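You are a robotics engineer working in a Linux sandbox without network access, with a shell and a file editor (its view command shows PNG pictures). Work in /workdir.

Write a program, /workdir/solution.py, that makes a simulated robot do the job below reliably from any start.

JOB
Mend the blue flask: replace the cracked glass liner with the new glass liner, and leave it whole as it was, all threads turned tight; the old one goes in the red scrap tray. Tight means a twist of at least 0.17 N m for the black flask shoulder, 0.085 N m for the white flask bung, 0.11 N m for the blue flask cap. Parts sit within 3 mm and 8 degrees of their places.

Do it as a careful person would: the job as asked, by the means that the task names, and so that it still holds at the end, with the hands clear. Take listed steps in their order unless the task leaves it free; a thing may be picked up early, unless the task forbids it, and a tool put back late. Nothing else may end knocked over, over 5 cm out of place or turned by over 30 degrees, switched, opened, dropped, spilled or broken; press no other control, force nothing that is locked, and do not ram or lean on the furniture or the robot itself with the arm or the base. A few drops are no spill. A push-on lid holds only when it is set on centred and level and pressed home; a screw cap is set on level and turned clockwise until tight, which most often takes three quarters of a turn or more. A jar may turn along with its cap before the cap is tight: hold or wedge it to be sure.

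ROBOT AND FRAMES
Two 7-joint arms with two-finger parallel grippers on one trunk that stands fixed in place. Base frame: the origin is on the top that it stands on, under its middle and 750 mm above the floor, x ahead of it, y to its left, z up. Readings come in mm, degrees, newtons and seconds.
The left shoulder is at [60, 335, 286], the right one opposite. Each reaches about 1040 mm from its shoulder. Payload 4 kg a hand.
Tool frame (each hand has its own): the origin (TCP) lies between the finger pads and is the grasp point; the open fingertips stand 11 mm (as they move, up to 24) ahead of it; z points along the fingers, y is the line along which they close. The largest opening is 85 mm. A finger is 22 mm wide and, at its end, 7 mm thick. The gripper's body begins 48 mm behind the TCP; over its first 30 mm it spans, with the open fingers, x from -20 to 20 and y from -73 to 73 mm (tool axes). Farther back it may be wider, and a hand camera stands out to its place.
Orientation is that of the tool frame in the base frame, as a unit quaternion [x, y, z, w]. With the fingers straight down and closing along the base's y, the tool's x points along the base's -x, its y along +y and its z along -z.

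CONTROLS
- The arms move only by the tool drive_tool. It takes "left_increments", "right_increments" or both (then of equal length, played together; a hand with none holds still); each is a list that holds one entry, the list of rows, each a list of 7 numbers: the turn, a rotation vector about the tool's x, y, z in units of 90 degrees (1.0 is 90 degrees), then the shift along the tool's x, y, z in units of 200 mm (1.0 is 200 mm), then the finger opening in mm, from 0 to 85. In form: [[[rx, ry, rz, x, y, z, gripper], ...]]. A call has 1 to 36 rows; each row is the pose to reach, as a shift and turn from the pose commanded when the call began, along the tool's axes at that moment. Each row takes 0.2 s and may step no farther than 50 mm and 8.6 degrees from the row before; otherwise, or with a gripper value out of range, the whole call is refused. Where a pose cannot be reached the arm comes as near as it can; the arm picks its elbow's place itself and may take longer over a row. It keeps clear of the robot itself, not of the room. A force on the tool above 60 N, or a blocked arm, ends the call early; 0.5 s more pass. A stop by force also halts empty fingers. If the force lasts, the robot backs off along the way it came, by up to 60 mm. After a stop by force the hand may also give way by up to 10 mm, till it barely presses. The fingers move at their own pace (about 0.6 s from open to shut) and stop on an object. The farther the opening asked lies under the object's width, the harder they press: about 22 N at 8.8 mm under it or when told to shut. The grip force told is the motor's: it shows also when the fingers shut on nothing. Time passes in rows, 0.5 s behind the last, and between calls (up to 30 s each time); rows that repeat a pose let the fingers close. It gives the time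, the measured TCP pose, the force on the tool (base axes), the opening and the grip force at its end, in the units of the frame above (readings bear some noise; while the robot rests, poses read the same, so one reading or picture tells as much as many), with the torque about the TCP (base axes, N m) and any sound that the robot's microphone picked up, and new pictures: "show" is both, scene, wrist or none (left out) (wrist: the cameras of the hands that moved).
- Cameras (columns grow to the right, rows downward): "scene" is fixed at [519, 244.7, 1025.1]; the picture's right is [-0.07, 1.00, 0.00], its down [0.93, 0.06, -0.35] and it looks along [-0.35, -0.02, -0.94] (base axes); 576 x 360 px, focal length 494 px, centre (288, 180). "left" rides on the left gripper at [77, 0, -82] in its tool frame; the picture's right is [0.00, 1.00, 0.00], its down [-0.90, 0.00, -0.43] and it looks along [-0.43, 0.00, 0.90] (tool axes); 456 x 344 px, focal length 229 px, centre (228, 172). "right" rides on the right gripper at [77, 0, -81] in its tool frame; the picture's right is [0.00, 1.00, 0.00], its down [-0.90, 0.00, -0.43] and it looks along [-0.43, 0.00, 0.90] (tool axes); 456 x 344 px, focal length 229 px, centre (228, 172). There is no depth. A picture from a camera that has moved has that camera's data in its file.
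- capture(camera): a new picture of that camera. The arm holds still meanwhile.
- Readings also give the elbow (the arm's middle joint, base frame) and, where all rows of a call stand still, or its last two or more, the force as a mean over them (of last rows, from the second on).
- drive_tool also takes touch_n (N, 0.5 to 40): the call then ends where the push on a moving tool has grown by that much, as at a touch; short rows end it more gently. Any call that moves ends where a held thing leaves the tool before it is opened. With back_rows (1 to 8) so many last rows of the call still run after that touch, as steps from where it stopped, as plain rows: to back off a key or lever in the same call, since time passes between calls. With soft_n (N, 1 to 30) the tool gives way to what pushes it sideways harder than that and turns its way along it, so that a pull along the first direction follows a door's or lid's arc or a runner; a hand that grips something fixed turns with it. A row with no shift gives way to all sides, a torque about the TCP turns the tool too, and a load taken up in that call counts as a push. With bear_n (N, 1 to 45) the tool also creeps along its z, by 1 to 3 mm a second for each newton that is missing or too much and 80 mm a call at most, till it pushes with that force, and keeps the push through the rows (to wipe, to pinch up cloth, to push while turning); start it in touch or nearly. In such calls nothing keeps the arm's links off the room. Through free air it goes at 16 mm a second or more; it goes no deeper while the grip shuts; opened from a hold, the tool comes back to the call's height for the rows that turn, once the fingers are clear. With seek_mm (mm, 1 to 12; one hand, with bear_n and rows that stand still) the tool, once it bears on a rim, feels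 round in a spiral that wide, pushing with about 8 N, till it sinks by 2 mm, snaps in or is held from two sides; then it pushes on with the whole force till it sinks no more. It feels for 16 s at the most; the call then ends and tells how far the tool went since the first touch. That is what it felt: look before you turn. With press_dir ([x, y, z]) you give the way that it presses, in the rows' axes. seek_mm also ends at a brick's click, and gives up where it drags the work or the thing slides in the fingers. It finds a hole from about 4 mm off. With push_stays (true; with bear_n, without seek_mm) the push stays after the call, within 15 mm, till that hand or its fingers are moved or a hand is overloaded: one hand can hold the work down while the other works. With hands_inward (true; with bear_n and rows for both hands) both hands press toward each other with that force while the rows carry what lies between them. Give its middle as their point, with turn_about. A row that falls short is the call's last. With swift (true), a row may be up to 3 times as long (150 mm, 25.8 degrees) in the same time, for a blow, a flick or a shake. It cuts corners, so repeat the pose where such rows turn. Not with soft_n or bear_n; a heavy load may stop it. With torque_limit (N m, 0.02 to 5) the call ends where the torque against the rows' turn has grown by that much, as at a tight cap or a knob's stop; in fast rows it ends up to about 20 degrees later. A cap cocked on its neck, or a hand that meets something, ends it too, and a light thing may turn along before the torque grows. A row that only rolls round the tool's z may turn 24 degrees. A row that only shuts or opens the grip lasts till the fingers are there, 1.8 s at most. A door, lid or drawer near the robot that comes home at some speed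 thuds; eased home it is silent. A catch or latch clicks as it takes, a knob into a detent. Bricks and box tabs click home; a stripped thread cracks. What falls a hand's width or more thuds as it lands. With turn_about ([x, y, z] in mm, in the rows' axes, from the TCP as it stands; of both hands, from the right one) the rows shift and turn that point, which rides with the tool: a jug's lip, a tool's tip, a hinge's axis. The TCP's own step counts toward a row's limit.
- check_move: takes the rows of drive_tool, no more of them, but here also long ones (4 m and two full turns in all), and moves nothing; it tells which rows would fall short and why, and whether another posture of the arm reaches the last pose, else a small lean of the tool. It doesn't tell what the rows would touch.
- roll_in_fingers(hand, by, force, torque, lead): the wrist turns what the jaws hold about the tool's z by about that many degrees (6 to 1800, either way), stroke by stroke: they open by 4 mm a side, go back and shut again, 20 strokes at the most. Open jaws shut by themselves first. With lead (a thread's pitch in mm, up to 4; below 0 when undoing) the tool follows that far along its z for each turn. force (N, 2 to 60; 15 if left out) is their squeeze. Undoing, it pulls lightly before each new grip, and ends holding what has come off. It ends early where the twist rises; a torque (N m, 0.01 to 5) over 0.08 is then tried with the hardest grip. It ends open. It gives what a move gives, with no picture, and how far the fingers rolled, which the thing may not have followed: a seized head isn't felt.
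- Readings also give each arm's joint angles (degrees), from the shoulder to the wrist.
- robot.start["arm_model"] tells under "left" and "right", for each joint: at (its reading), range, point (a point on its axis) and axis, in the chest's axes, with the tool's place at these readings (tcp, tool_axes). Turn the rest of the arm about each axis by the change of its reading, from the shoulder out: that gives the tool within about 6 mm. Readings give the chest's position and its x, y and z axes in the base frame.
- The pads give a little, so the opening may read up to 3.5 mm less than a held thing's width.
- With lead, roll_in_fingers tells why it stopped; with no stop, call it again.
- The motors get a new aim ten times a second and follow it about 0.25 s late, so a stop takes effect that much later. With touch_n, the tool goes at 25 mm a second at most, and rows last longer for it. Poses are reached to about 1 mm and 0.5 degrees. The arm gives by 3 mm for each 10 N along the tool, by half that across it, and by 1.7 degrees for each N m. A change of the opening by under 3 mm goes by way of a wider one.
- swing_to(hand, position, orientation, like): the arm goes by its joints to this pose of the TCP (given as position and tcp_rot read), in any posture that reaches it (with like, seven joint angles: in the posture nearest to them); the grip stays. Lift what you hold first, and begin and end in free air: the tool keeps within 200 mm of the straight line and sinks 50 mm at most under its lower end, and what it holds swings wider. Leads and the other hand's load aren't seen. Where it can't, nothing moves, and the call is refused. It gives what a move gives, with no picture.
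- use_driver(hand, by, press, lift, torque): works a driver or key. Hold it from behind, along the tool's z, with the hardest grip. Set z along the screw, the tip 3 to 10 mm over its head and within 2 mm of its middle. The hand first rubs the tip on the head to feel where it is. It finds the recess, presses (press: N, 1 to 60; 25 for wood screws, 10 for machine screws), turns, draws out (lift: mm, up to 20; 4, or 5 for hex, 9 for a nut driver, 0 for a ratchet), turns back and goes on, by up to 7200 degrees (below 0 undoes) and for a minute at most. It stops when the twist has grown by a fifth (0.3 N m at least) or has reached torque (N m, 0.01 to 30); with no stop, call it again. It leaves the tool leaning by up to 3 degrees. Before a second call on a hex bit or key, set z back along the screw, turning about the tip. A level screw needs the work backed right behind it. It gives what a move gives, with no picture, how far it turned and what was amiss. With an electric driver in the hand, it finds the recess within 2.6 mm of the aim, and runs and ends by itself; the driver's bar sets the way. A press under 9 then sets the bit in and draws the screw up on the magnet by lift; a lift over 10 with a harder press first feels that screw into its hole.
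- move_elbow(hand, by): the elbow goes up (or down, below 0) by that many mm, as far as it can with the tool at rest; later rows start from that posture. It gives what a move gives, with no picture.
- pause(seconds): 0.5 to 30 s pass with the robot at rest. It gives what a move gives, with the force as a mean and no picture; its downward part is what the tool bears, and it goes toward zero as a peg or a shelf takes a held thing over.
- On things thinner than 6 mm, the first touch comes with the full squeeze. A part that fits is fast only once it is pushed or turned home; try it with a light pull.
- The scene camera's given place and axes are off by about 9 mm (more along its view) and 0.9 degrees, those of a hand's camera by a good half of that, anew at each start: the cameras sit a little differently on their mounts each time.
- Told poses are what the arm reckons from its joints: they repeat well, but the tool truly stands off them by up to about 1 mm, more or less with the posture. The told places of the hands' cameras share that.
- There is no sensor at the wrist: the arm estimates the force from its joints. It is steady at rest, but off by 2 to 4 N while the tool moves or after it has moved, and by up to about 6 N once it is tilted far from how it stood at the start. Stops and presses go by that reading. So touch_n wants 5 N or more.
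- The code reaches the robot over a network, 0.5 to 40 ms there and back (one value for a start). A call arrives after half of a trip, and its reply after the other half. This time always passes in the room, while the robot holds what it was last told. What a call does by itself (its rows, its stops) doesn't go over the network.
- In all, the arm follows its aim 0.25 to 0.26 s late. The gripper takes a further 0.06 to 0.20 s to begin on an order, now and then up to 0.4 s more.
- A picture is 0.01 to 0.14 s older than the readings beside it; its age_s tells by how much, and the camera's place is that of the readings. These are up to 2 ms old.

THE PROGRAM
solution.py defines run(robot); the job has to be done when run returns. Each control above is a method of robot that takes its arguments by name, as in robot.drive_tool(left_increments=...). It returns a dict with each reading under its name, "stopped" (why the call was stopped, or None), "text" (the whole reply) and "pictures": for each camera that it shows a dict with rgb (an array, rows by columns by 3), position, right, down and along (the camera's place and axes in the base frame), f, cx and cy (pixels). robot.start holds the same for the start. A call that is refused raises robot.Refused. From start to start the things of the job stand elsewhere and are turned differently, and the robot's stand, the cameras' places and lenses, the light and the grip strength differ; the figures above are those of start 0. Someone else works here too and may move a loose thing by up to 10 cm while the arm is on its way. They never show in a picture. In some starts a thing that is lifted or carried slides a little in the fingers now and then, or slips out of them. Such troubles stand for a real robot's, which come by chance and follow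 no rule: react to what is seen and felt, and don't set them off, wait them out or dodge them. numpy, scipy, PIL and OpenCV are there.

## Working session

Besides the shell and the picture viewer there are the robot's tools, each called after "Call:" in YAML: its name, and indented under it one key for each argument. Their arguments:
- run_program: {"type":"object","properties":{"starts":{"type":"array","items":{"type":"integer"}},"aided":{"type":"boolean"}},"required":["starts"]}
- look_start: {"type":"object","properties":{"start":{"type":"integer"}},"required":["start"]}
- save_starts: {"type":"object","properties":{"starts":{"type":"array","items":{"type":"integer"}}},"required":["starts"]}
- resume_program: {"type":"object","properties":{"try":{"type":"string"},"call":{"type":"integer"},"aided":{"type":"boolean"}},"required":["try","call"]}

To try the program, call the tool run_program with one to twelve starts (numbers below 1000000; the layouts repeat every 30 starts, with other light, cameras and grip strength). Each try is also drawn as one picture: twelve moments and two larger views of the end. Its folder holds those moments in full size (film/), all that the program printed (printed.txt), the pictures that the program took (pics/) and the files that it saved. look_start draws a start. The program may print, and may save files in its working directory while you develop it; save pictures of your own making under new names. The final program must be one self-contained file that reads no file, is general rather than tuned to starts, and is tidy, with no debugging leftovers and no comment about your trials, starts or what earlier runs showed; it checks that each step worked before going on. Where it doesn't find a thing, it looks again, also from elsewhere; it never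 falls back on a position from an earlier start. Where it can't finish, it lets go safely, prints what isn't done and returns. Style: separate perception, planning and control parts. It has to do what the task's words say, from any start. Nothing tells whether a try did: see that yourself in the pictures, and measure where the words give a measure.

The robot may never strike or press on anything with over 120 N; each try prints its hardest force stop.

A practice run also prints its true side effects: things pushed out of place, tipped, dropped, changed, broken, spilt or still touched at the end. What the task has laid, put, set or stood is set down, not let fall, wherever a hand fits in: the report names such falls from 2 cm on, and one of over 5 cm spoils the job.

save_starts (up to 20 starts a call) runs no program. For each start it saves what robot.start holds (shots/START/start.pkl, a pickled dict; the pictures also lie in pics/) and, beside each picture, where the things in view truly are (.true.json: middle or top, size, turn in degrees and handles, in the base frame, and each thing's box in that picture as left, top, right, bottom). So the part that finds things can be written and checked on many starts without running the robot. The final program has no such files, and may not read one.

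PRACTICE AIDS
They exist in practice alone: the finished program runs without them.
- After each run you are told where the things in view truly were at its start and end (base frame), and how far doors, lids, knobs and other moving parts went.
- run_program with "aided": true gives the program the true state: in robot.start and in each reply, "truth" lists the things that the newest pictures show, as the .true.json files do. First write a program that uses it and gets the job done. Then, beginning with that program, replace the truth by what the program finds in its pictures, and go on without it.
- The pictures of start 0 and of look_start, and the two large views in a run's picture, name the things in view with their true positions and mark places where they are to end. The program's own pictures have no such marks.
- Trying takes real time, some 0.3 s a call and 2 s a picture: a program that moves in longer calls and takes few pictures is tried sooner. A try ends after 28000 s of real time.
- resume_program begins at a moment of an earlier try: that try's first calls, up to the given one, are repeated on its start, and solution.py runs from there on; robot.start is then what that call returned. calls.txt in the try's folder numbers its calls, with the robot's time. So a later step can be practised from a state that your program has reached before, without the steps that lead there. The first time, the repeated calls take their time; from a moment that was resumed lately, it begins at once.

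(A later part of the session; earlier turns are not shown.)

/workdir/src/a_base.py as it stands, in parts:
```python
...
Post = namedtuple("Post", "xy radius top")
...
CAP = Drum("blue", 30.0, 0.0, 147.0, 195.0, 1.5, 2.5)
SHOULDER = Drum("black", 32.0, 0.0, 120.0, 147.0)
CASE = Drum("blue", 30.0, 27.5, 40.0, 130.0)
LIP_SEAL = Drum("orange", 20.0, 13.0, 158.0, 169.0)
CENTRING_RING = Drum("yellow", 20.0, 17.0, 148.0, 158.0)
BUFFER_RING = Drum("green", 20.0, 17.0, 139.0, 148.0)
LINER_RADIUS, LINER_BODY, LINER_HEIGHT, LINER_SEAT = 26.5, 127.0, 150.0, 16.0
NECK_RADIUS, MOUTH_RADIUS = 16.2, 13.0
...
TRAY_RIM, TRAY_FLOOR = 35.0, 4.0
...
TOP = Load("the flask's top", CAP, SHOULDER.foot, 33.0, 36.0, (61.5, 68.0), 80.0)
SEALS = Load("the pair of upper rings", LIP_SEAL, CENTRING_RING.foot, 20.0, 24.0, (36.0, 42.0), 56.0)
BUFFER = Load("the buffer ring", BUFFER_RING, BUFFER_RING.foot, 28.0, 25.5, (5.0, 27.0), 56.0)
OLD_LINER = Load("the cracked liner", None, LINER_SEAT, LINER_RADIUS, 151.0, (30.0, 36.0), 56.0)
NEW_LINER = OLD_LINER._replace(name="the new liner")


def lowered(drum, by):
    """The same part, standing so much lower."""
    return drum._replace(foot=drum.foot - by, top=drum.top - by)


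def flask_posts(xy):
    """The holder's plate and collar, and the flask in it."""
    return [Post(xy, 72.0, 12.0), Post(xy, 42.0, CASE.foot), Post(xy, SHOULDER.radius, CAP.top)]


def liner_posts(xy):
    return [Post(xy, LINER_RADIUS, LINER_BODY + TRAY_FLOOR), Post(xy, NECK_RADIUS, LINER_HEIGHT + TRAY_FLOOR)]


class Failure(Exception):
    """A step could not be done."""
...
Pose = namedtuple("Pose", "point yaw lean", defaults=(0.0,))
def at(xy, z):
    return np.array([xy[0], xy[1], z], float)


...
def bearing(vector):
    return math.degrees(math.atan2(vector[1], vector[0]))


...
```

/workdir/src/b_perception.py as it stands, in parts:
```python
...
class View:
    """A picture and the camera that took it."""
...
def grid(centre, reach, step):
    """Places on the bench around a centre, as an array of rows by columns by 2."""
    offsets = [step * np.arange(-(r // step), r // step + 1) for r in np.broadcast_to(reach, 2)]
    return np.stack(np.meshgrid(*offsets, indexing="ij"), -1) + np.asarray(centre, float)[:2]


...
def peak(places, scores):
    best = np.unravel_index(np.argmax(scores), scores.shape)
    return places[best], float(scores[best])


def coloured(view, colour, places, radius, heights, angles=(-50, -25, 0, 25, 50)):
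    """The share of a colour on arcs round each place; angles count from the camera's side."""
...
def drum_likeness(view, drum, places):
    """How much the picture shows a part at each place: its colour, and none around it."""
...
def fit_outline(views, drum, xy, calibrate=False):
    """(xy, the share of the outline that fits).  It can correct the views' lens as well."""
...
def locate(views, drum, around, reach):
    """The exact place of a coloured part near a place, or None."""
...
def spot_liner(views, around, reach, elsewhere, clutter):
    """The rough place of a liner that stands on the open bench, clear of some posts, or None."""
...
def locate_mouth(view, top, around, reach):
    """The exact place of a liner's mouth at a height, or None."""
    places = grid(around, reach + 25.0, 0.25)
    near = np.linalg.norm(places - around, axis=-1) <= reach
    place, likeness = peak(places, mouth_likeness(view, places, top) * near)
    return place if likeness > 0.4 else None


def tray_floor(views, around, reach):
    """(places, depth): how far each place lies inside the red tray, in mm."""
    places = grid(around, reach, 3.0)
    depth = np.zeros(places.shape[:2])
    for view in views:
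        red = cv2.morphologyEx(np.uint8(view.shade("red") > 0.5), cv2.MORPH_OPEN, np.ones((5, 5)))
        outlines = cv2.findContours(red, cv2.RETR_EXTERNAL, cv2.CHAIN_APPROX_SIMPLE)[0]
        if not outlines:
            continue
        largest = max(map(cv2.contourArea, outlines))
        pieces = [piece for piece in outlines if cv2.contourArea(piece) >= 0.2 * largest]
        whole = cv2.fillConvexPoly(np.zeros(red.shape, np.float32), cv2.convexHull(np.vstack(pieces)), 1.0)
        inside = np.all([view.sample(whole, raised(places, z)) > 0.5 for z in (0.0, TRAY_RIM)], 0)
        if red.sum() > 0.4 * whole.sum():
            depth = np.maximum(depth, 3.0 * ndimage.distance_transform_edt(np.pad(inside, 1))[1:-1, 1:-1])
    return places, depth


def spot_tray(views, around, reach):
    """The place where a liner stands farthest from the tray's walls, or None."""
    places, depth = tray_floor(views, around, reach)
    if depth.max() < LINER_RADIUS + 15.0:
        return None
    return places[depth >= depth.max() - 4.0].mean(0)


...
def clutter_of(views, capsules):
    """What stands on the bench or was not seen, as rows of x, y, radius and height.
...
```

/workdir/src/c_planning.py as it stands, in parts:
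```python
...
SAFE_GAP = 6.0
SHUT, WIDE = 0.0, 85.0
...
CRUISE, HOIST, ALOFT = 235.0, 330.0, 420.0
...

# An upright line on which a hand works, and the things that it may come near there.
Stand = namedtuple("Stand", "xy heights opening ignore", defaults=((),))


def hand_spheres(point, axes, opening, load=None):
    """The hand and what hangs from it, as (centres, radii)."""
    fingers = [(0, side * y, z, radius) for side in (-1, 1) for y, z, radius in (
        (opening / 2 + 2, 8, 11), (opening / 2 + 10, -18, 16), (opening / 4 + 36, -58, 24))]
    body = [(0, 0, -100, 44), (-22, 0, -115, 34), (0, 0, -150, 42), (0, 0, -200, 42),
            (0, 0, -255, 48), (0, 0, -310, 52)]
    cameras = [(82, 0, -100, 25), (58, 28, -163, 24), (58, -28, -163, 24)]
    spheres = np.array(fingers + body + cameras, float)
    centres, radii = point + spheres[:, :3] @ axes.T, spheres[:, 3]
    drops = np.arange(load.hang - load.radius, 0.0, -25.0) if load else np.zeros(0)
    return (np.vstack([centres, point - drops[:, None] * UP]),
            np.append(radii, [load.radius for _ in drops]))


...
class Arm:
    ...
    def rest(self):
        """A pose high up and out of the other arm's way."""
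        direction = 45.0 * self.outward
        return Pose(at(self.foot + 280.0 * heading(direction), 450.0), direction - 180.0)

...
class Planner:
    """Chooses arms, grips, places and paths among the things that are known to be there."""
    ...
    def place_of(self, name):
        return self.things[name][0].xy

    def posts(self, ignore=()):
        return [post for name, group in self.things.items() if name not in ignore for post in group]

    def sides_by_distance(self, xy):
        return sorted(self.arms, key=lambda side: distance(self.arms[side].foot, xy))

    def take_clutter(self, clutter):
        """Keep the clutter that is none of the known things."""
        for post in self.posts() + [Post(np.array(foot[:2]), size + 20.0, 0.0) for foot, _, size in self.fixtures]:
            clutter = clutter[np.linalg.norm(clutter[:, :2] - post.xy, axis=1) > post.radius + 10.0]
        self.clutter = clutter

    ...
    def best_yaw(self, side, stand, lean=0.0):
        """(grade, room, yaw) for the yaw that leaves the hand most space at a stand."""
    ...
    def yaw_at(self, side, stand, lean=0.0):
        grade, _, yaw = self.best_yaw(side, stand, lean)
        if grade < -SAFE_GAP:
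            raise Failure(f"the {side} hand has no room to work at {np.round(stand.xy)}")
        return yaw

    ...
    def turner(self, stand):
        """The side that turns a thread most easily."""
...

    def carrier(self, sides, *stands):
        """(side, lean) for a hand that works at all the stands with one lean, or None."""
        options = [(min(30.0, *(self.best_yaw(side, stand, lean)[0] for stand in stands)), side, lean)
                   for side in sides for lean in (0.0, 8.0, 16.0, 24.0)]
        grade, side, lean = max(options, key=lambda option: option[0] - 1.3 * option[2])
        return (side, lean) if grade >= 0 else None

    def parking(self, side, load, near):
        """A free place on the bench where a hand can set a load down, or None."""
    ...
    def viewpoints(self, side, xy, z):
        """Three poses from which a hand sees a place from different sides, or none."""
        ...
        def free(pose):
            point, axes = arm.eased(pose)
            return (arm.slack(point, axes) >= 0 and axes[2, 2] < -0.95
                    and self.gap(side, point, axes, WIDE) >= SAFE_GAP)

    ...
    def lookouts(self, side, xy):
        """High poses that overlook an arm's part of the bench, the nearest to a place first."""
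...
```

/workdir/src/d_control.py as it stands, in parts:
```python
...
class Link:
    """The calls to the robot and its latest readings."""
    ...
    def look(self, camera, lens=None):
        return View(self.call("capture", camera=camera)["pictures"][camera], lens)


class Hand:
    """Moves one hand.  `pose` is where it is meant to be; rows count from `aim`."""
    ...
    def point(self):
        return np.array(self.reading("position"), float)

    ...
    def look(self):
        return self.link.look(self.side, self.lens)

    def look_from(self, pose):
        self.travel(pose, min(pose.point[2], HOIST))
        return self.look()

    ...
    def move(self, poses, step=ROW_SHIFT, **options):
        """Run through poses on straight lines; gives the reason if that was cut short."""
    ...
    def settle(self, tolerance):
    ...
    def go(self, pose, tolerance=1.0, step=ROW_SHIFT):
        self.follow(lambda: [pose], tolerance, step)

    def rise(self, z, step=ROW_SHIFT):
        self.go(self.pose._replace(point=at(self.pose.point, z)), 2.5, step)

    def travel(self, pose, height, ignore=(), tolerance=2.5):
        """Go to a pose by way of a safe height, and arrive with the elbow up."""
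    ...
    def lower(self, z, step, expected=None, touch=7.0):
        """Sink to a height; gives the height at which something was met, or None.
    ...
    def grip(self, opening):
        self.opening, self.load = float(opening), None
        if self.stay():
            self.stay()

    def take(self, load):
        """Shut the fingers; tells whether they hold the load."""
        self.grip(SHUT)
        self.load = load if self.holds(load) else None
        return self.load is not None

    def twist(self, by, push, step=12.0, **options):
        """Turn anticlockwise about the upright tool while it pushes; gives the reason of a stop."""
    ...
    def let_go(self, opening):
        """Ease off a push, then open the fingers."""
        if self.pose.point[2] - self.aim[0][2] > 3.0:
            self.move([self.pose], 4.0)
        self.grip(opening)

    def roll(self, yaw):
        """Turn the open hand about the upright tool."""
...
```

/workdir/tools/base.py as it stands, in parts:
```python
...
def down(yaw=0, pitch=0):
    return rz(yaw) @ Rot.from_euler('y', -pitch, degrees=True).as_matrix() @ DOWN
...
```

```bash
cd /workdir && python - <<'E'
import re
p='src/a_base.py'; s=open(p).read()
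s=s.replace('''def flask_posts(xy):
    """The holder's plate and collar, and the flask in it."""
    return [Post(xy, 72.0, 12.0), Post(xy, 42.0, CASE.foot), Post(xy, SHOULDER.radius, CAP.top)]


def liner_posts(xy):
    return [Post(xy, LINER_RADIUS, LINER_BODY + TRAY_FLOOR), Post(xy, NECK_RADIUS, LINER_HEIGHT + TRAY_FLOOR)]
''','''def height_of(load):
    return load.drum.top - load.seat if load.drum else LINER_HEIGHT


def flask_posts(xy, top):
    """The holder's plate and collar, and what stands in it up to a height."""
    return [Post(xy, 72.0, 12.0), Post(xy, 42.0, CASE.foot), Post(xy, SHOULDER.radius, top)]


def posts_of(load, xy):
    """The room that a load takes up where it is set down."""
    if load.drum:
        return [Post(xy, load.radius, height_of(load))]
    return [Post(xy, LINER_RADIUS, LINER_BODY + TRAY_FLOOR), Post(xy, NECK_RADIUS, LINER_HEIGHT + TRAY_FLOOR)]
''')
s=s.replace('''NEW_LINER = OLD_LINER._replace(name="the new liner")
''','''NEW_LINER = OLD_LINER._replace(name="the new liner")
FLASK, TRAY = "the flask", "the scrap tray"
''')
open(p,'w').write(s)

p='src/b_perception.py'; s=open(p).read()
s=s.replace('''def tray_floor(''','''def locate_load(view, load, around, reach):
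    """The exact place of a load that stands on the bench, or None."""
    if load.drum:
        return locate([view], lowered(load.drum, load.seat), around, reach)
    return locate_mouth(view, LINER_HEIGHT, around, reach)


def ring_seated(view, ring, axis):
    """Whether a ring shows at its height on the liner's neck."""
    return coloured(view, ring.colour, axis, ring.radius, (ring.foot + 3.0, ring.top - 3.0)) > 0.5


def case_left_behind(view, axis):
    """Whether the case ends at its usual height under the lifted top."""
    def blue(*heights):
        return coloured(view, "blue", axis, CASE.radius, heights, (-25, 0, 25))

    return blue(CASE.top + 5.0, CASE.top + 8.0) < 0.4 < blue(CASE.top - 25.0, CASE.top - 12.0)


def tray_floor(''')
open(p,'w').write(s)

p='src/c_planning.py'; s=open(p).read()
s=s.replace('''    def carrier(self, sides, *stands):
        """(side, lean) for a hand that works at all the stands with one lean, or None."""
        options = [(min(30.0, *(self.best_yaw(side, stand, lean)[0] for stand in stands)), side, lean)
                   for side in sides for lean in (0.0, 8.0, 16.0, 24.0)]
        grade, side, lean = max(options, key=lambda option: option[0] - 1.3 * option[2])
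        return (side, lean) if grade >= 0 else None
''','''    def carrier(self, sides, load, *stands):
        """(side, lean) for a hand that works at all the stands with one lean."""
        options = [(min(30.0, *(self.best_yaw(side, stand, lean)[0] for stand in stands)), side, lean)
                   for side in sides for lean in ((0.0,) if load.drum else (0.0, 8.0, 16.0, 24.0))]
        grade, side, lean = max(options, key=lambda option: (option[0] >= 0, option[0] - 1.3 * option[2]))
        if grade < -SAFE_GAP:
            raise Failure(f"no hand can carry {load.name} from where it is")
        return side, lean
''')
open(p,'w').write(s)
E
cat > src/e_search.py <<'E'


# ----------------------------------------------------------------------------
# Looking for things
# ----------------------------------------------------------------------------

class Scout:
    """Moves the cameras about, and tells the planner what they have found."""

    def __init__(self, link, planner):
        self.link, self.planner = link, planner
        self.hands = {side: Hand(link, planner, side) for side in planner.arms}
        self.flask_axis = {}        # as each hand has measured it
        self.overview = []

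    def hand(self, side):
        """A hand to work with, once the other one is out of its way."""
        for other in self.hands.values():
            if other.side != side:
                other.rest()
        return self.hands[side]

    def search(self, what, spot, views, near, sides):
        """Add pictures from one place after another until spot(views) finds something."""
        found = spot(views) if views else None
        for side in sides:
            for pose in self.planner.lookouts(side, near):
                if found is not None:
                    return found
                views.append(self.hand(side).look_from(pose))
                found = spot(views)
        if found is None:
            raise Failure(f"{what} is nowhere to be seen")
        return found

    def survey(self):
        """Find the flask, the new liner and the tray, and map the rest of the bench."""
        views = [View(self.link.readings["pictures"]["scene"])]
        for hand in sorted(self.hands.values(), key=lambda hand: -hand.arm.outward * hand.point[1]):
            hand.rest()
        views.append(self.link.look("scene"))
        xy = self.search(FLASK, spot_flask, views, (0.0, 0.0), list(self.hands))
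        self.planner.things[FLASK] = flask_posts(xy, CAP.top)
        for side in self.planner.sides_by_distance(xy):
            self.study_flask(side)
        if not self.flask_axis:
            raise Failure("the flask cannot be made out from close by")
        xy = self.planner.place_of(FLASK)
        self.find_new_liner(self.overview, xy, (250.0, 480.0))
        self.find_tray(self.overview, xy, (250.0, 520.0), list(self.flask_axis))
        self.map_clutter()

    def study_flask(self, side):
        """Measure the flask's axis from all round, and with it how the hand's camera sits."""
        xy, views = self.planner.place_of(FLASK), []
        for z, order in ((HOIST, 1), (CRUISE, -1)):
            for pose in self.planner.viewpoints(side, xy, z)[::order]:
                views.append(self.hand(side).look_from(pose))
            if not views:
                return
            places = grid(xy, 110.0, 4.0)
            xy, _ = peak(places, sum(drum_likeness(view, CAP, places) for view in views))
            xy, share = fit_outline(views, CAP, xy, calibrate=True)
            if share < 0.25:
                return
            self.planner.things[FLASK] = flask_posts(xy, CAP.top)
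        self.flask_axis[side] = xy
        self.overview += views

    def map_clutter(self):
        self.planner.take_clutter(clutter_of(self.overview, self.planner.fixtures))

    def find_new_liner(self, views, near, reach):
        def spot(views):
            elsewhere = self.planner.posts([NEW_LINER.name]) + [MAST_RING]
            return spot_liner(views, near, reach, elsewhere, clutter_of(views, self.planner.fixtures))

        sides = [side for side in self.planner.sides_by_distance(near) if side in self.flask_axis]
        self.planner.things[NEW_LINER.name] = posts_of(
            NEW_LINER, self.search(NEW_LINER.name, spot, views, near, sides))

    def find_tray(self, views, near, reach, sides):
        xy = self.search(TRAY, lambda views: spot_tray(views, near, reach), views, near, sides)
        self.planner.things[TRAY] = posts_of(OLD_LINER, xy)

    def find_again(self, hand, load):
        """Look for a load that is no longer where it was."""
        near = self.planner.place_of(load.name)
        views = [hand.look_from(pose) for pose in self.planner.viewpoints(hand.side, near, HOIST)]
        if load.drum is None:
            return self.find_new_liner(views, near, 200.0)
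        drum = lowered(load.drum, load.seat)
        self.planner.things[load.name] = posts_of(load, self.search(
            load.name, lambda views: locate(views[-3:], drum, near, 200.0), views, near, [hand.side]))

    def find_parking(self, side, load):
        """Pick a free place on the bench for a load, and keep it free."""
        def spot(_):
            self.map_clutter()
            return self.planner.parking(side, load, near)

        near = self.planner.place_of(FLASK)
        self.planner.things[load.name] = posts_of(
            load, self.search(f"a free place for {load.name}", spot, self.overview, near, [side]))
E
cat > src/f_job.py <<'E'


# ----------------------------------------------------------------------------
# The job
# ----------------------------------------------------------------------------

THREAD_TURN, THREAD_RISE = 540.0, 5.0
# Fingers that shut on the cap at this height can then bear on the shoulder's ledge.
# A hard push there keeps the case from turning along in its holder.
LEDGE_GRIP, HARD_PUSH, LIGHT_PUSH = 171.0, 40.0, 7.0
TIGHT_TWIST = 0.28


class Job:
    """The steps of the repair."""

    def __init__(self, robot):
        self.link = Link(robot)
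        self.planner = Planner(robot.start)
        self.scout = Scout(self.link, self.planner)
        self.turner = self.tight_height = None

    def steps(self):
        return [("find the things", self.prepare),
                ("take the top off", self.remove_top),
                ("take the upper rings off", self.remove_seals),
                ("take the buffer ring off", self.remove_buffer),
                ("put the cracked liner in the scrap tray", self.scrap_old_liner),
                ("put the new liner in", self.insert_new_liner),
                ("put the buffer ring back", self.refit_buffer),
                ("put the upper rings back", self.refit_seals),
                ("put the top back", self.refit_top),
                ("screw the top tight", self.tighten_top)]

    def prepare(self):
        self.scout.survey()
        self.turner = self.planner.turner(self.at_flask(TOP, 156.0, 180.0))
        for load in (TOP, SEALS, BUFFER):
            self.scout.find_parking(self.turner, load)

    # -- moves that the steps share

    def at_flask(self, load, *heights):
        return Stand(self.planner.place_of(FLASK), heights, load.opening, (FLASK,))

    def on_bench(self, load, name):
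        return Stand(self.planner.place_of(name), (load.hang, load.hang + 90.0), load.opening, (name,))

    def flask_reaches(self, top):
        self.planner.things[FLASK] = flask_posts(self.planner.place_of(FLASK), top)

    def on_axis(self, hand, z):
        return hand.pose._replace(point=at(self.scout.flask_axis[hand.side], z))

    def over_flask(self, hand, load, lean=0.0, yaw=None):
        """Bring a hand over the flask's axis."""
        height = height_to_carry(hand.load)
        if yaw is None:
            yaw = self.planner.yaw_at(hand.side, self.at_flask(load, load.seat + load.hang - 5.0, 215.0), lean)
        hand.travel(Pose(self.on_axis(hand, height).point, yaw, lean), height)

    def reach_down(self, hand, z):
        """Sink the open fingers along the flask's axis."""
        hand.go(self.on_axis(hand, 215.0))
        if hand.lower(z, 5.0) is not None:
            raise Failure("the fingers do not pass over the flask")
        hand.settle(0.7)

    def set_down(self, hand, load, name, floor=0.0):
        """Stand a load on the place that is kept for it."""
        stand, lean, z = self.on_bench(load, name), hand.pose.lean, load.hang + floor
        yaw = self.planner.yaw_at(hand.side, stand, lean)
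        hand.travel(Pose(at(stand.xy, z + 50.0), yaw, lean), height_to_carry(load), (name,))
        hand.lower(z - 5.0, 4.0, z)
        hand.grip(load.opening)
        hand.rise(CRUISE)

    def hover(self, hand, load, lean):
        """Bring the open fingers right over a load; tells whether it is where it was."""
        stand = self.on_bench(load, load.name)
        xy, yaw = stand.xy, self.planner.yaw_at(hand.side, stand, lean)
        hand.grip(load.opening)
        hand.travel(Pose(at(xy, CRUISE), yaw, lean), CRUISE)
        for reach in (14.0, 8.0):
            xy = locate_load(hand.look(), load, xy, reach)
            if xy is None:
                hand.rise(CRUISE)
                return False
            hand.go(Pose(at(xy, height_of(load) + 45.0), yaw, lean))
        self.planner.things[load.name] = posts_of(load, xy)
        return True

    def fetch(self, load):
        """Pick a load up from the bench and bring it over the flask; gives the hand."""
        sides = sorted(self.scout.flask_axis, key=lambda side: side != self.turner)
        for _ in range(6):
            side, lean = self.planner.carrier(sides, load, self.on_bench(load, load.name), self.at_flask(
                load, load.seat + load.hang, CASE.top + load.hang + 15.0))
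            hand = self.scout.hand(side)
            if not self.hover(hand, load, lean):
                self.scout.find_again(hand, load)
                continue
            if hand.lower(load.hang, 5.0) is None and hand.take(load):
                hand.rise(load.hang + 30.0, 10.0)
                del self.planner.things[load.name]
                self.over_flask(hand, load, lean)
                return hand
            hand.grip(load.opening)
            hand.rise(CRUISE)
        raise Failure(f"{load.name} cannot be gripped")

    # -- the thread

    def stroke(self):
        return self.planner.stroke(self.turner, self.at_flask(TOP, 156.0, 180.0))

    def regrip(self, hand, yaw, z):
        """Take the top anew, at another yaw and height."""
        hand.let_go(TOP.opening)
        hand.roll(yaw)
        hand.go(self.on_axis(hand, z)._replace(yaw=yaw))
        hand.grip(SHUT)

    def bear_on_ledge(self, hand, yaw):
        """Hold the cap and push on the shoulder's ledge; gives the height of the TCP there."""
        self.regrip(hand, yaw, LEDGE_GRIP + 3.0)
        hand.twist(0.0, HARD_PUSH)
        return hand.point[2]

    def unscrew(self, hand):
        low, high = self.stroke()
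        height = self.bear_on_ledge(hand, low)
        self.tight_height = self.tight_height or height
        turned = min(high - low, 90.0)
        hand.twist(turned, HARD_PUSH)
        while turned < THREAD_TURN + 140.0:
            self.regrip(hand, low, TOP.seat + TOP.hang + THREAD_RISE * min(turned / THREAD_TURN, 1.0))
            hand.twist(high - low, LIGHT_PUSH)
            turned += high - low

    # -- taking apart

    def remove_top(self):
        hand = self.scout.hand(self.turner)
        hand.grip(TOP.opening)
        self.over_flask(hand, TOP, yaw=self.stroke()[0])
        self.reach_down(hand, LEDGE_GRIP + 3.0)
        loose = TOP.seat + TOP.hang + THREAD_RISE
        for _ in range(3):
            self.unscrew(hand)
            self.regrip(hand, sum(self.stroke()) / 2, loose)
            if not hand.take(TOP):
                continue
            hand.rise(loose + 22.0, 5.0)
            if case_left_behind(hand.look(), self.scout.flask_axis[hand.side]):
                break
            hand.lower(loose - THREAD_RISE - 2.0, 3.0)
        else:
            raise Failure("the top does not come off")
        self.flask_reaches(LIP_SEAL.top)
        hand.rise(CRUISE, 15.0)
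        self.set_down(hand, TOP, TOP.name)

    def remove_seals(self):
        hand = self.scout.hand(self.turner)
        hand.grip(SEALS.opening)
        self.over_flask(hand, SEALS)
        self.reach_down(hand, SEALS.seat + SEALS.hang)
        if not hand.take(SEALS):
            raise Failure("the upper rings cannot be gripped")
        hand.rise(215.0, 8.0)
        hand.look()
        self.set_down(hand, SEALS, SEALS.name)

    def remove_buffer(self):
        hand = self.scout.hand(self.turner)
        hand.grip(46.0)
        self.over_flask(hand, BUFFER)
        for _ in range(4):
            self.reach_down(hand, 159.5)
            hand.grip(34.5)
            hand.move([self.on_axis(hand, 178.0)], 10.0)
            hand.move([self.on_axis(hand, 191.0)] * 2)
            if hand.take(BUFFER):
                break
            hand.grip(46.0)
        else:
            raise Failure("the buffer ring does not come off")
        hand.rise(215.0, 12.0)
        hand.look()
        self.set_down(hand, BUFFER, BUFFER.name)

    def scrap_old_liner(self):
        load = OLD_LINER
        side, lean = self.planner.carrier(
            list(self.scout.flask_axis), load, self.at_flask(load, load.seat + load.hang, 240.0, HOIST),
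            self.on_bench(load, TRAY))
        hand = self.scout.hand(side)
        hand.grip(load.opening)
        self.over_flask(hand, load, lean)
        self.reach_down(hand, load.seat + load.hang)
        if not hand.take(load):
            raise Failure("the cracked liner cannot be gripped")
        hand.rise(HOIST, 12.0)
        self.flask_reaches(CASE.top)
        self.set_down(hand, load, TRAY, TRAY_FLOOR)
        hand.look()

    # -- putting together

    def insert_new_liner(self):
        load = NEW_LINER
        hand = self.fetch(load)
        seated = load.seat + load.hang
        hand.go(self.on_axis(hand, CASE.top + load.hang + 12.0), 0.6)
        hand.look()
        met = hand.lower(seated - 4.0, 5.0, seated)
        if met is not None and met > seated + 12.0:
            raise Failure("the new liner does not go in")
        hand.grip(load.opening)
        self.flask_reaches(LIP_SEAL.top)
        hand.rise(215.0)
        hand.look()

    def refit_buffer(self):
        hand = self.fetch(BUFFER)
        hand.go(self.on_axis(hand, 200.0), 0.6)
        hand.go(self.on_axis(hand, 191.0), 0.6)
        hand.grip(41.0)
        hand.look()
        hand.lower(185.0, 3.0)
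        hand.grip(46.0)
        hand.rise(215.0)
        print("green seated", ring_seated(hand.look(), BUFFER_RING, self.scout.flask_axis[hand.side]))

    def refit_seals(self):
        hand = self.fetch(SEALS)
        seated = SEALS.seat + SEALS.hang
        hand.go(self.on_axis(hand, 200.0), 0.6)
        met = hand.lower(seated - 4.0, 3.0, seated)
        hand.grip(SEALS.opening)
        hand.rise(215.0)
        view = hand.look()
        print("seals", met, [ring_seated(view, ring, self.scout.flask_axis[hand.side])
                             for ring in (BUFFER_RING, CENTRING_RING, LIP_SEAL)])

    def refit_top(self):
        hand = self.fetch(TOP)
        loose = TOP.seat + TOP.hang + THREAD_RISE
        hand.go(self.on_axis(hand, LIP_SEAL.top + TOP.hang + 8.0), 0.6)
        met = hand.lower(loose - 5.0, 4.0, loose)
        print("top", met)
        hand.grip(TOP.opening)
        self.flask_reaches(CAP.top + THREAD_RISE)

    def tighten_top(self):
        hand = self.scout.hand(self.turner)
        low, high = self.stroke()
        turned = 0.0
        while turned < THREAD_TURN - 250.0:
            self.regrip(hand, high, TOP.seat + TOP.hang + THREAD_RISE * (1.0 - turned / THREAD_TURN))
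            hand.twist(low - high, LIGHT_PUSH)
            turned += high - low
        for _ in range(8):
            height = self.bear_on_ledge(hand, high)
            stopped = hand.twist(low - high, HARD_PUSH, 8.0, torque_limit=TIGHT_TWIST)
            turned += high - hand.pose.yaw
            print("tighten", height, self.tight_height, turned, stopped)
            if stopped and high - hand.pose.yaw < 15.0:
                break
        hand.let_go(TOP.opening)
        hand.rise(CRUISE)
        hand.look()
        hand.rest()
        self.link.look("scene")


def run(robot):
    job = Job(robot)
    for name, step in job.steps():
        print("STEP", name)
        try:
            step()
        except Failure as failure:
            print("FAILED", name, failure)
            return
E
python - <<'E'
p='/workdir/src/c_planning.py'; s=open(p).read()
s=s.replace('''
# An upright line on which''','''MAST_RING = Post(np.array([-45.0, 0.0]), 60.0, 0.0)     # looks much like a liner's mouth

# An upright line on which''')
s=s.replace('''def hand_spheres(''','''def height_to_carry(load):
    return HOIST if load and load.drum is None else CRUISE


def hand_spheres(''')
open(p,'w').write(s)
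E
cat > tools/mk.sh <<'E'
#!/bin/sh
cd /workdir
(cat src/a_base.py src/b_perception.py; echo; echo; cat src/c_planning.py; echo; echo; cat src/d_control.py src/e_search.py src/f_job.py) > solution.py
for f in "$@"; do cat $f >> solution.py; done
python -c "import ast;ast.parse(open('solution.py').read())" && wc -l solution.py
E
chmod +x tools/mk.sh
cat > tools/log.py <<'E'


_call = Link.call
_n = [0]
def _tr(r):
    out = []
    for t in r.get('truth') or []:
        if 'centre' in t and 'leaflet' not in t['name']:
            w = t['name'].split(); k = w[0] if w[-1] in ('liner', 'ring', 'seal') else w[-1]
            out.append(f"{k}:{[int(v) for v in t['centre']]}y{t['yaw']:.0f}t{t['tilt']}".replace(' ', ''))
    return ' '.join(out)
def logged(self, name, **kw):
    r = _call(self, name, **kw); _n[0] += 1
    if name == 'capture':
        print(f"#{_n[0]} look {kw['camera']} {_tr(r)}"); return r
    side = kw.get('hand') or ('left' if 'left_increments' in kw else 'right')
    n = len(kw.get(side+'_increments',[[]])[0])
    opts = {k: v for k, v in kw.items() if 'increments' not in k and k != 'hand'}
    A = Rotation.from_quat(r[side+'_tcp_rot']).as_matrix()
    keys = ('time','left_','right_','chest','pictures','stopped')
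    extra = ' | '.join(l[:110] for l in r['text'].splitlines() if not l.startswith(keys))
    print(f"#{_n[0]} [{r['time']:.1f}] {name[:5]} {side[0]} n={n} {opts or ''} p={r[side+'_position']} yaw={bearing(A[:,1])-90:.0f} tilt={math.degrees(math.acos(min(1,-A[2,2]))):.1f} F={r[side+'_wrist_force']} w={r[side+'_grip_width']} {'STOP '+r['stopped'][:90] if r['stopped'] else ''} {extra}")
    return r
Link.call = logged
E
tools/mk.sh tools/log.py
```

```text
1400 solution.py
```

Call:
run_program:
  starts: [22,0,8]
  aided: true

```text
start 22: the program crashed; ended at 181 s after 80 calls; force stops 0; side effects: fl shoulder is still touched; fl cup is still touched; fl cup does not stay where it was left; fl shoulder does not stay where it was left; picture: runs/033_start22/film.png
truly, at the start (base frame, mm): new glass liner middle [223.0, -239.0, 75.0], turned -40.0 degrees; black flask shoulder middle [175.0, -100.0, 146.0], turned -90.0 degrees; blue flask cap middle [175.0, -100.0, 171.0], turned -90.0 degrees; scrap tray top [215.0, 142.0, 4.0], turned -63.0 degrees; flask leaflet middle [481.0, -115.0, 133.0], turned -81.0 degrees; blue flask case middle [175.0, -100.0, 69.0], turned -90.0 degrees
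truly, at the end (base frame, mm): new glass liner middle [223.0, -239.0, 75.0], turned -40.0 degrees; black flask shoulder middle [175.0, -102.0, 172.0], turned -121.0 degrees; blue flask cap middle [175.0, -102.0, 197.0], turned -121.0 degrees; cracked glass liner middle [175.0, -101.0, 91.0], turned -80.0 degrees; scrap tray top [215.0, 142.0, 4.0], turned -63.0 degrees; blue flask case middle [175.0, -101.0, 69.0], turned -80.0 degrees; red scrap tray middle [215.0, 142.0, 18.0], turned -63.0 degrees; flask leaflet middle [481.0, -115.0, 133.0], turned -81.0 degrees
=80.0  right joints allow a turn about the tool's z of: [80.0, -160.0]
#77 [179.1] drive r n=1  p=[175.5, -101.1, 160.9] yaw=-117 tilt=0.1 F=[0.8, -0.2, -0.1] w=67.2  right joints allow a turn about the tool's z of: [80.0, -160.0]
#78 [179.8] drive r n=1  p=[175.6, -101.1, 160.9] yaw=-117 tilt=0.1 F=[0.7, 0.1, 0.1] w=67.2  right joints allow a turn about the tool's z of: [80.0, -160.0]
#79 [181.3] drive r n=5  p=[175.1, -101.5, 182.5] yaw=-117 tilt=0.1 F=[-0.2, -0.6, -0.9] w=67.2  right joints allow a turn about the tool's z of: [90.0, -170.0]
#80 look right new:[223,-239,75]y-40t0 shoulder:[175,-102,172]y-121t0 cap:[175,-102,197]y-121t0 cracked:[175,-101,91]y-80t0 case:[175,-101,69]y-80t0 tray:[215,142,18]y-63t0 label:[205,430,75]y-90t0 feeder:[246,430,38]y-90t0
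Traceback (most recent call last):
  File "solution.py", line 1373, in run
    step()
    ~~~~^^
  File "solution.py", line 1245, in remove_top
    if case_left_behind(hand.look(), self.scout.flask_axis[hand.side]):
       ~~~~~~~~~~~~~~~~^^^^^^^^^^^^^^^^^^^^^^^^^^^^^^^^^^^^^^^^^^^^^^^
  File "solution.py", line 395, in case_left_behind
    return blue(CASE.top + 5.0, CASE.top + 8.0) < 0.4 < blue(CASE.top - 25.0, CASE.top - 12.0)
           ~~~~^^^^^^^^^^^^^^^^^^^^^^^^^^^^^^^^
  File "solution.py", line 393, in blue
    return coloured(view, "blue", axis, CASE.radius, heights, (-25, 0, 25))
  File "solution.py", line 224, in coloured
    shown = [view.sample(view.shade(colour), raised(
             ~~~~~~~~~~~^^^^^^^^^^^^^^^^^^^^^^^^^^^^
  File "solution.py", line 167, in sample
    return picked(image, self.project(points))
  File "solution.py", line 178, in picked
    return ndimage.map_coordinates(image, [pixels[..., 1], pixels[..., 0]], order=1, cval=np.nan)
           ~~~~~~~~~~~~~~~~~~~~~~~^^^^^^^^^^^^^^^^^^^^^^^^^^^^^^^^^^^^^^^^^^^^^^^^^^^^^^^^^^^^^^^
RuntimeError: input and output rank must be > 0

start 0: the program ran to its end; ended at 118 s after 51 calls; force stops 0; side effects: fl cup is still touched; picture: runs/033_start0/film.png
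truly, at the start (base frame, mm): new glass liner middle [202.0, 464.0, 75.0], turned -29.0 degrees; black flask shoulder middle [175.0, 350.0, 146.0], turned 90.0 degrees; blue flask cap middle [175.0, 350.0, 171.0], turned 90.0 degrees; scrap tray top [153.0, 47.0, 4.0], turned 103.0 degrees
truly, at the end (base frame, mm): new glass liner middle [202.0, 464.0, 75.0], turned -29.0 degrees; black flask shoulder middle [176.0, 349.0, 147.0], turned 110.0 degrees; blue flask cap middle [176.0, 349.0, 172.0], turned 110.0 degrees; scrap tray top [153.0, 47.0, 4.0], turned 103.0 degrees; blue flask case middle [176.0, 350.0, 69.0], turned 89.0 degrees; flask leaflet middle [-133.0, 287.0, 133.0], turned 79.0 degrees; red scrap tray middle [153.0, 47.0, 18.0], turned 103.0 degrees
truly, parts that move: brown mailer right outer wall turns from 90 (shut) to 0 (open) degrees: 0 at the start, 0 to 0 on the way, 0 at the end; brown mailer right inner wall turns from 90 (shut) to 0 (open) degrees: 0 at the start, 0 to 0 on the way, 0 at the end
-0.7, 0.7, -1.9] w=80.1  right joints allow a turn about the tool's z of: [10.0, -100.0]
#38 [101.8] drive r n=2  p=[175.1, 349.0, 174.3] yaw=-215 tilt=0.3 F=[0.3, 0.7, -2.0] w=80.1  right joints allow a turn about the tool's z of: [10.0, -100.0]
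#39 [102.5] drive r n=1  p=[175.2, 348.9, 174.1] yaw=-215 tilt=0.3 F=[0.4, 0.9, -2.1] w=80.1  right joints allow a turn about the tool's z of: [10.0, -100.0]
#40 [103.3] drive r n=1  p=[175.1, 348.9, 174.2] yaw=-215 tilt=0.3 F=[0.3, 0.8, -2.1] w=80.1  right joints allow a turn about the tool's z of: [10.0, -100.0]
#41 [104.9] drive r n=1  p=[175.3, 349.1, 174.4] yaw=-215 tilt=0.2 F=[0.4, 1.5, -2.2] w=58.8  right joints allow a turn about the tool's z of: [10.0, -100.0]
#42 [106.2] drive r n=4 {'bear_n': 40.0} p=[174.8, 350.4, 166.4] yaw=-215 tilt=0.6 F=[-1.2, -1.9, 17.4] w=58.8  right joints allow a turn about the tool's z of: [10.0, -100.0]
#43 [109.1] drive r n=8 {'bear_n': 40.0} p=[175.1, 351.6, 166.5] yaw=-125 tilt=1.8 F=[-2.1, -8.7, 41.1] w=58.8  right joints allow a turn about the tool's z of: [100.0, -10.0]
#44 [110.4] drive r n=4  p=[175.1, 351.4, 166.7] yaw=-125 tilt=1.4 F=[-2.3, -4.1, 26.2] w=58.8  right joints allow a turn about the tool's z of: [100.0, -10.0]
#45 [111.9] drive r n=1  p=[175.1, 351.4, 166.1] yaw=-125 tilt=1.3 F=[0.2, 0.8, -1.3] w=80.4  right joints allow a turn about the tool's z of: [100.0, -10.0]
#46 [113.8] drive r n=5  p=[175.5, 350.5, 147.9] yaw=-215 tilt=0.3 F=[0.2, 1.7, 2.4] w=81.3  right joints allow a turn about the tool's z of: [10.0, -90.0]
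#47 [114.5] drive r n=1  p=[175.5, 351.3, 147.3] yaw=-215 tilt=0.8 F=[-0.4, 0.2, 12.9] w=81.9  right joints allow a turn about the tool's z of: [10.0, -90.0]
#48 [115.2] drive r n=1  p=[175.5, 351.3, 147.3] yaw=-215 tilt=0.8 F=[-0.5, 0.2, 13.0] w=81.9  right joints allow a turn about the tool's z of: [10.0, -90.0]
#49 [116.2] drive r n=2  p=[175.6, 347.9, 148.2] yaw=-215 tilt=0.4 F=[0.8, 1.5, 2.3] w=81.3  right joints allow a turn about the tool's z of: [10.0, -90.0]
#50 [117.2] drive r n=2  p=[175.0, 346.9, 151.2] yaw=-214 tilt=0.4 F=[0.7, 0.7, -0.5] w=80.4 STOP stopped in row 2 (right hand): the held thing left the tool; the commanded pose is now the right joints allow a turn about the tool's z of: [10.0, -90.0]
#51 [118.1] drive r n=2  p=[174.7, 346.9, 151.1] yaw=-214 tilt=0.4 F=[0.5, 0.6, -0.7] w=80.4  right joints allow a turn about the tool's z of: [10.0, -90.0]
FAILED take the top off the right hand does not get to [175. 349. 157.]

start 8: the program crashed; ended at 122 s after 61 calls; force stops 0; side effects: fl shoulder is still touched; fl cup is still touched; picture: runs/033_start8/film.png
truly, at the start (base frame, mm): new glass liner middle [58.0, 685.0, 75.0], turned 60.0 degrees; black flask shoulder middle [175.0, 650.0, 146.0], turned 90.0 degrees; blue flask cap middle [175.0, 650.0, 171.0], turned 90.0 degrees; scrap tray top [270.0, 355.0, 4.0], turned 115.0 degrees; address label middle [144.0, 120.0, 75.0], turned 90.0 degrees; brown mailer right inner wall middle [233.0, -19.0, 2.0], turned to 0.0 degrees (shut 90.0, open 0.0); brown mailer right front ear middle [329.0, -107.0, 2.0], turned to -0.0 degrees (shut 90.0, open 0.0); brown mailer right wall top middle [233.0, -57.0, 2.0], turned to 0.0 degrees (shut 90.0, open 0.0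); brown mailer right outer wall middle [233.0, -96.0, 2.0], turned to 0.0 degrees (shut 90.0, open 0.0); label feeder middle [104.0, 120.0, 38.0], turned 90.0 degrees; blue flask case middle [175.0, 650.0, 69.0], turned 90.0 degrees; brown mailer front wall middle [330.0, -230.0, 2.0], turned to 0.0 degrees (shut 90.0, open 0.0); flask leaflet middle [-104.0, 533.0, 133.0], turned 89.0 degrees; brown mailer right back ear middle [137.0, -107.0, 2.0], turned to 0.0 degrees (shut 90.0, open 0.0); brown mailer middle [233.0, -230.0, 2.0], turned 90.0 degrees
truly, at the end (base frame, mm): new glass liner middle [58.0, 685.0, 75.0], turned 60.0 degrees; black flask shoulder middle [176.0, 649.0, 173.0], turned 59.0 degrees; blue flask cap middle [176.0, 649.0, 198.0], turned 59.0 degrees; cracked glass liner middle [176.0, 649.0, 91.0], turned 99.0 degrees; scrap tray top [270.0, 355.0, 4.0], turned 115.0 degrees; blue flask case middle [176.0, 650.0, 69.0], turned 99.0 degrees; flask leaflet middle [-104.0, 533.0, 133.0], turned 89.0 degrees; red scrap tray middle [270.0, 355.0, 18.0], turned 115.0 degrees; red stopper box middle [215.0, -570.0, 14.0], turned 174.0 degrees
truly, parts that move: brown mailer right inner wall turns from 90 (shut) to 0 (open) degrees: 0 at the start, 0 to 0 on the way, 0 at the end; brown mailer right front ear turns from 90 (shut) to 0 (open) degrees: -0 at the start, -0 to -0 on the way, -0 at the end; brown mailer right wall top turns from 90 (shut) to 0 (open) degrees: 0 at the start, 0 to 0 on the way, 0 at the end; brown mailer right outer wall turns from 90 (shut) to 0 (open) degrees: 0 at the start, 0 to 0 on the way, 0 at the end; brown mailer front wall turns from 90 (shut) to 0 (open) degrees: 0 at the start, 0 to 0 on the way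, 0 at the end; brown mailer right back ear turns from 90 (shut) to 0 (open) degrees: 0 at the start, 0 to 0 on the way, 0 at the end; brown mailer left outer wall turns from 90 (shut) to 0 (open) degrees: 0 at the start, 0 to 0 on the way, 0 at the end; brown mailer left front ear turns from 90 (shut) to 0 (open) degrees: -0 at the start, -0 to -0 on the way, -0 at the end
61.6] yaw=-110 tilt=0.4 F=[-0.9, 0.8, -1.1] w=80.8  left joints allow a turn about the tool's z of: [260.0, -170.0]
#58 [119.8] drive l n=1  p=[176.2, 649.6, 161.9] yaw=-110 tilt=0.4 F=[-1.2, 0.9, 0.4] w=65.9  left joints allow a turn about the tool's z of: [260.0, -170.0]
#59 [120.5] drive l n=1  p=[176.2, 649.6, 161.9] yaw=-110 tilt=0.4 F=[-0.9, 0.9, 0.4] w=65.9  left joints allow a turn about the tool's z of: [260.0, -170.0]
#60 [122.0] drive l n=5  p=[176.4, 649.0, 183.5] yaw=-110 tilt=0.4 F=[-1.3, 1.8, -1.9] w=65.9  left joints allow a turn about the tool's z of: [260.0, -160.0]
#61 look left new:[58,685,75]y60t0 shoulder:[176,649,173]y59t0 cap:[176,649,197]y59t0 cracked:[176,649,91]y99t0 case:[176,650,69]y99t0 tray:[270,355,18]y115t0 box:[215,-570,14]y174t0
Traceback (most recent call last):
  File "solution.py", line 1373, in run
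    step()
    ~~~~^^
  File "solution.py", line 1245, in remove_top
    if case_left_behind(hand.look(), self.scout.flask_axis[hand.side]):
       ~~~~~~~~~~~~~~~~^^^^^^^^^^^^^^^^^^^^^^^^^^^^^^^^^^^^^^^^^^^^^^^
  File "solution.py", line 395, in case_left_behind
    return blue(CASE.top + 5.0, CASE.top + 8.0) < 0.4 < blue(CASE.top - 25.0, CASE.top - 12.0)
           ~~~~^^^^^^^^^^^^^^^^^^^^^^^^^^^^^^^^
  File "solution.py", line 393, in blue
    return coloured(view, "blue", axis, CASE.radius, heights, (-25, 0, 25))
  File "solution.py", line 224, in coloured
    shown = [view.sample(view.shade(colour), raised(
             ~~~~~~~~~~~^^^^^^^^^^^^^^^^^^^^^^^^^^^^
  File "solution.py", line 167, in sample
    return picked(image, self.project(points))
  File "solution.py", line 178, in picked
    return ndimage.map_coordinates(image, [pixels[..., 1], pixels[..., 0]], order=1, cval=np.nan)
           ~~~~~~~~~~~~~~~~~~~~~~~^^^^^^^^^^^^^^^^^^^^^^^^^^^^^^^^^^^^^^^^^^^^^^^^^^^^^^^^^^^^^^^
RuntimeError: input and output rank must be > 0
```

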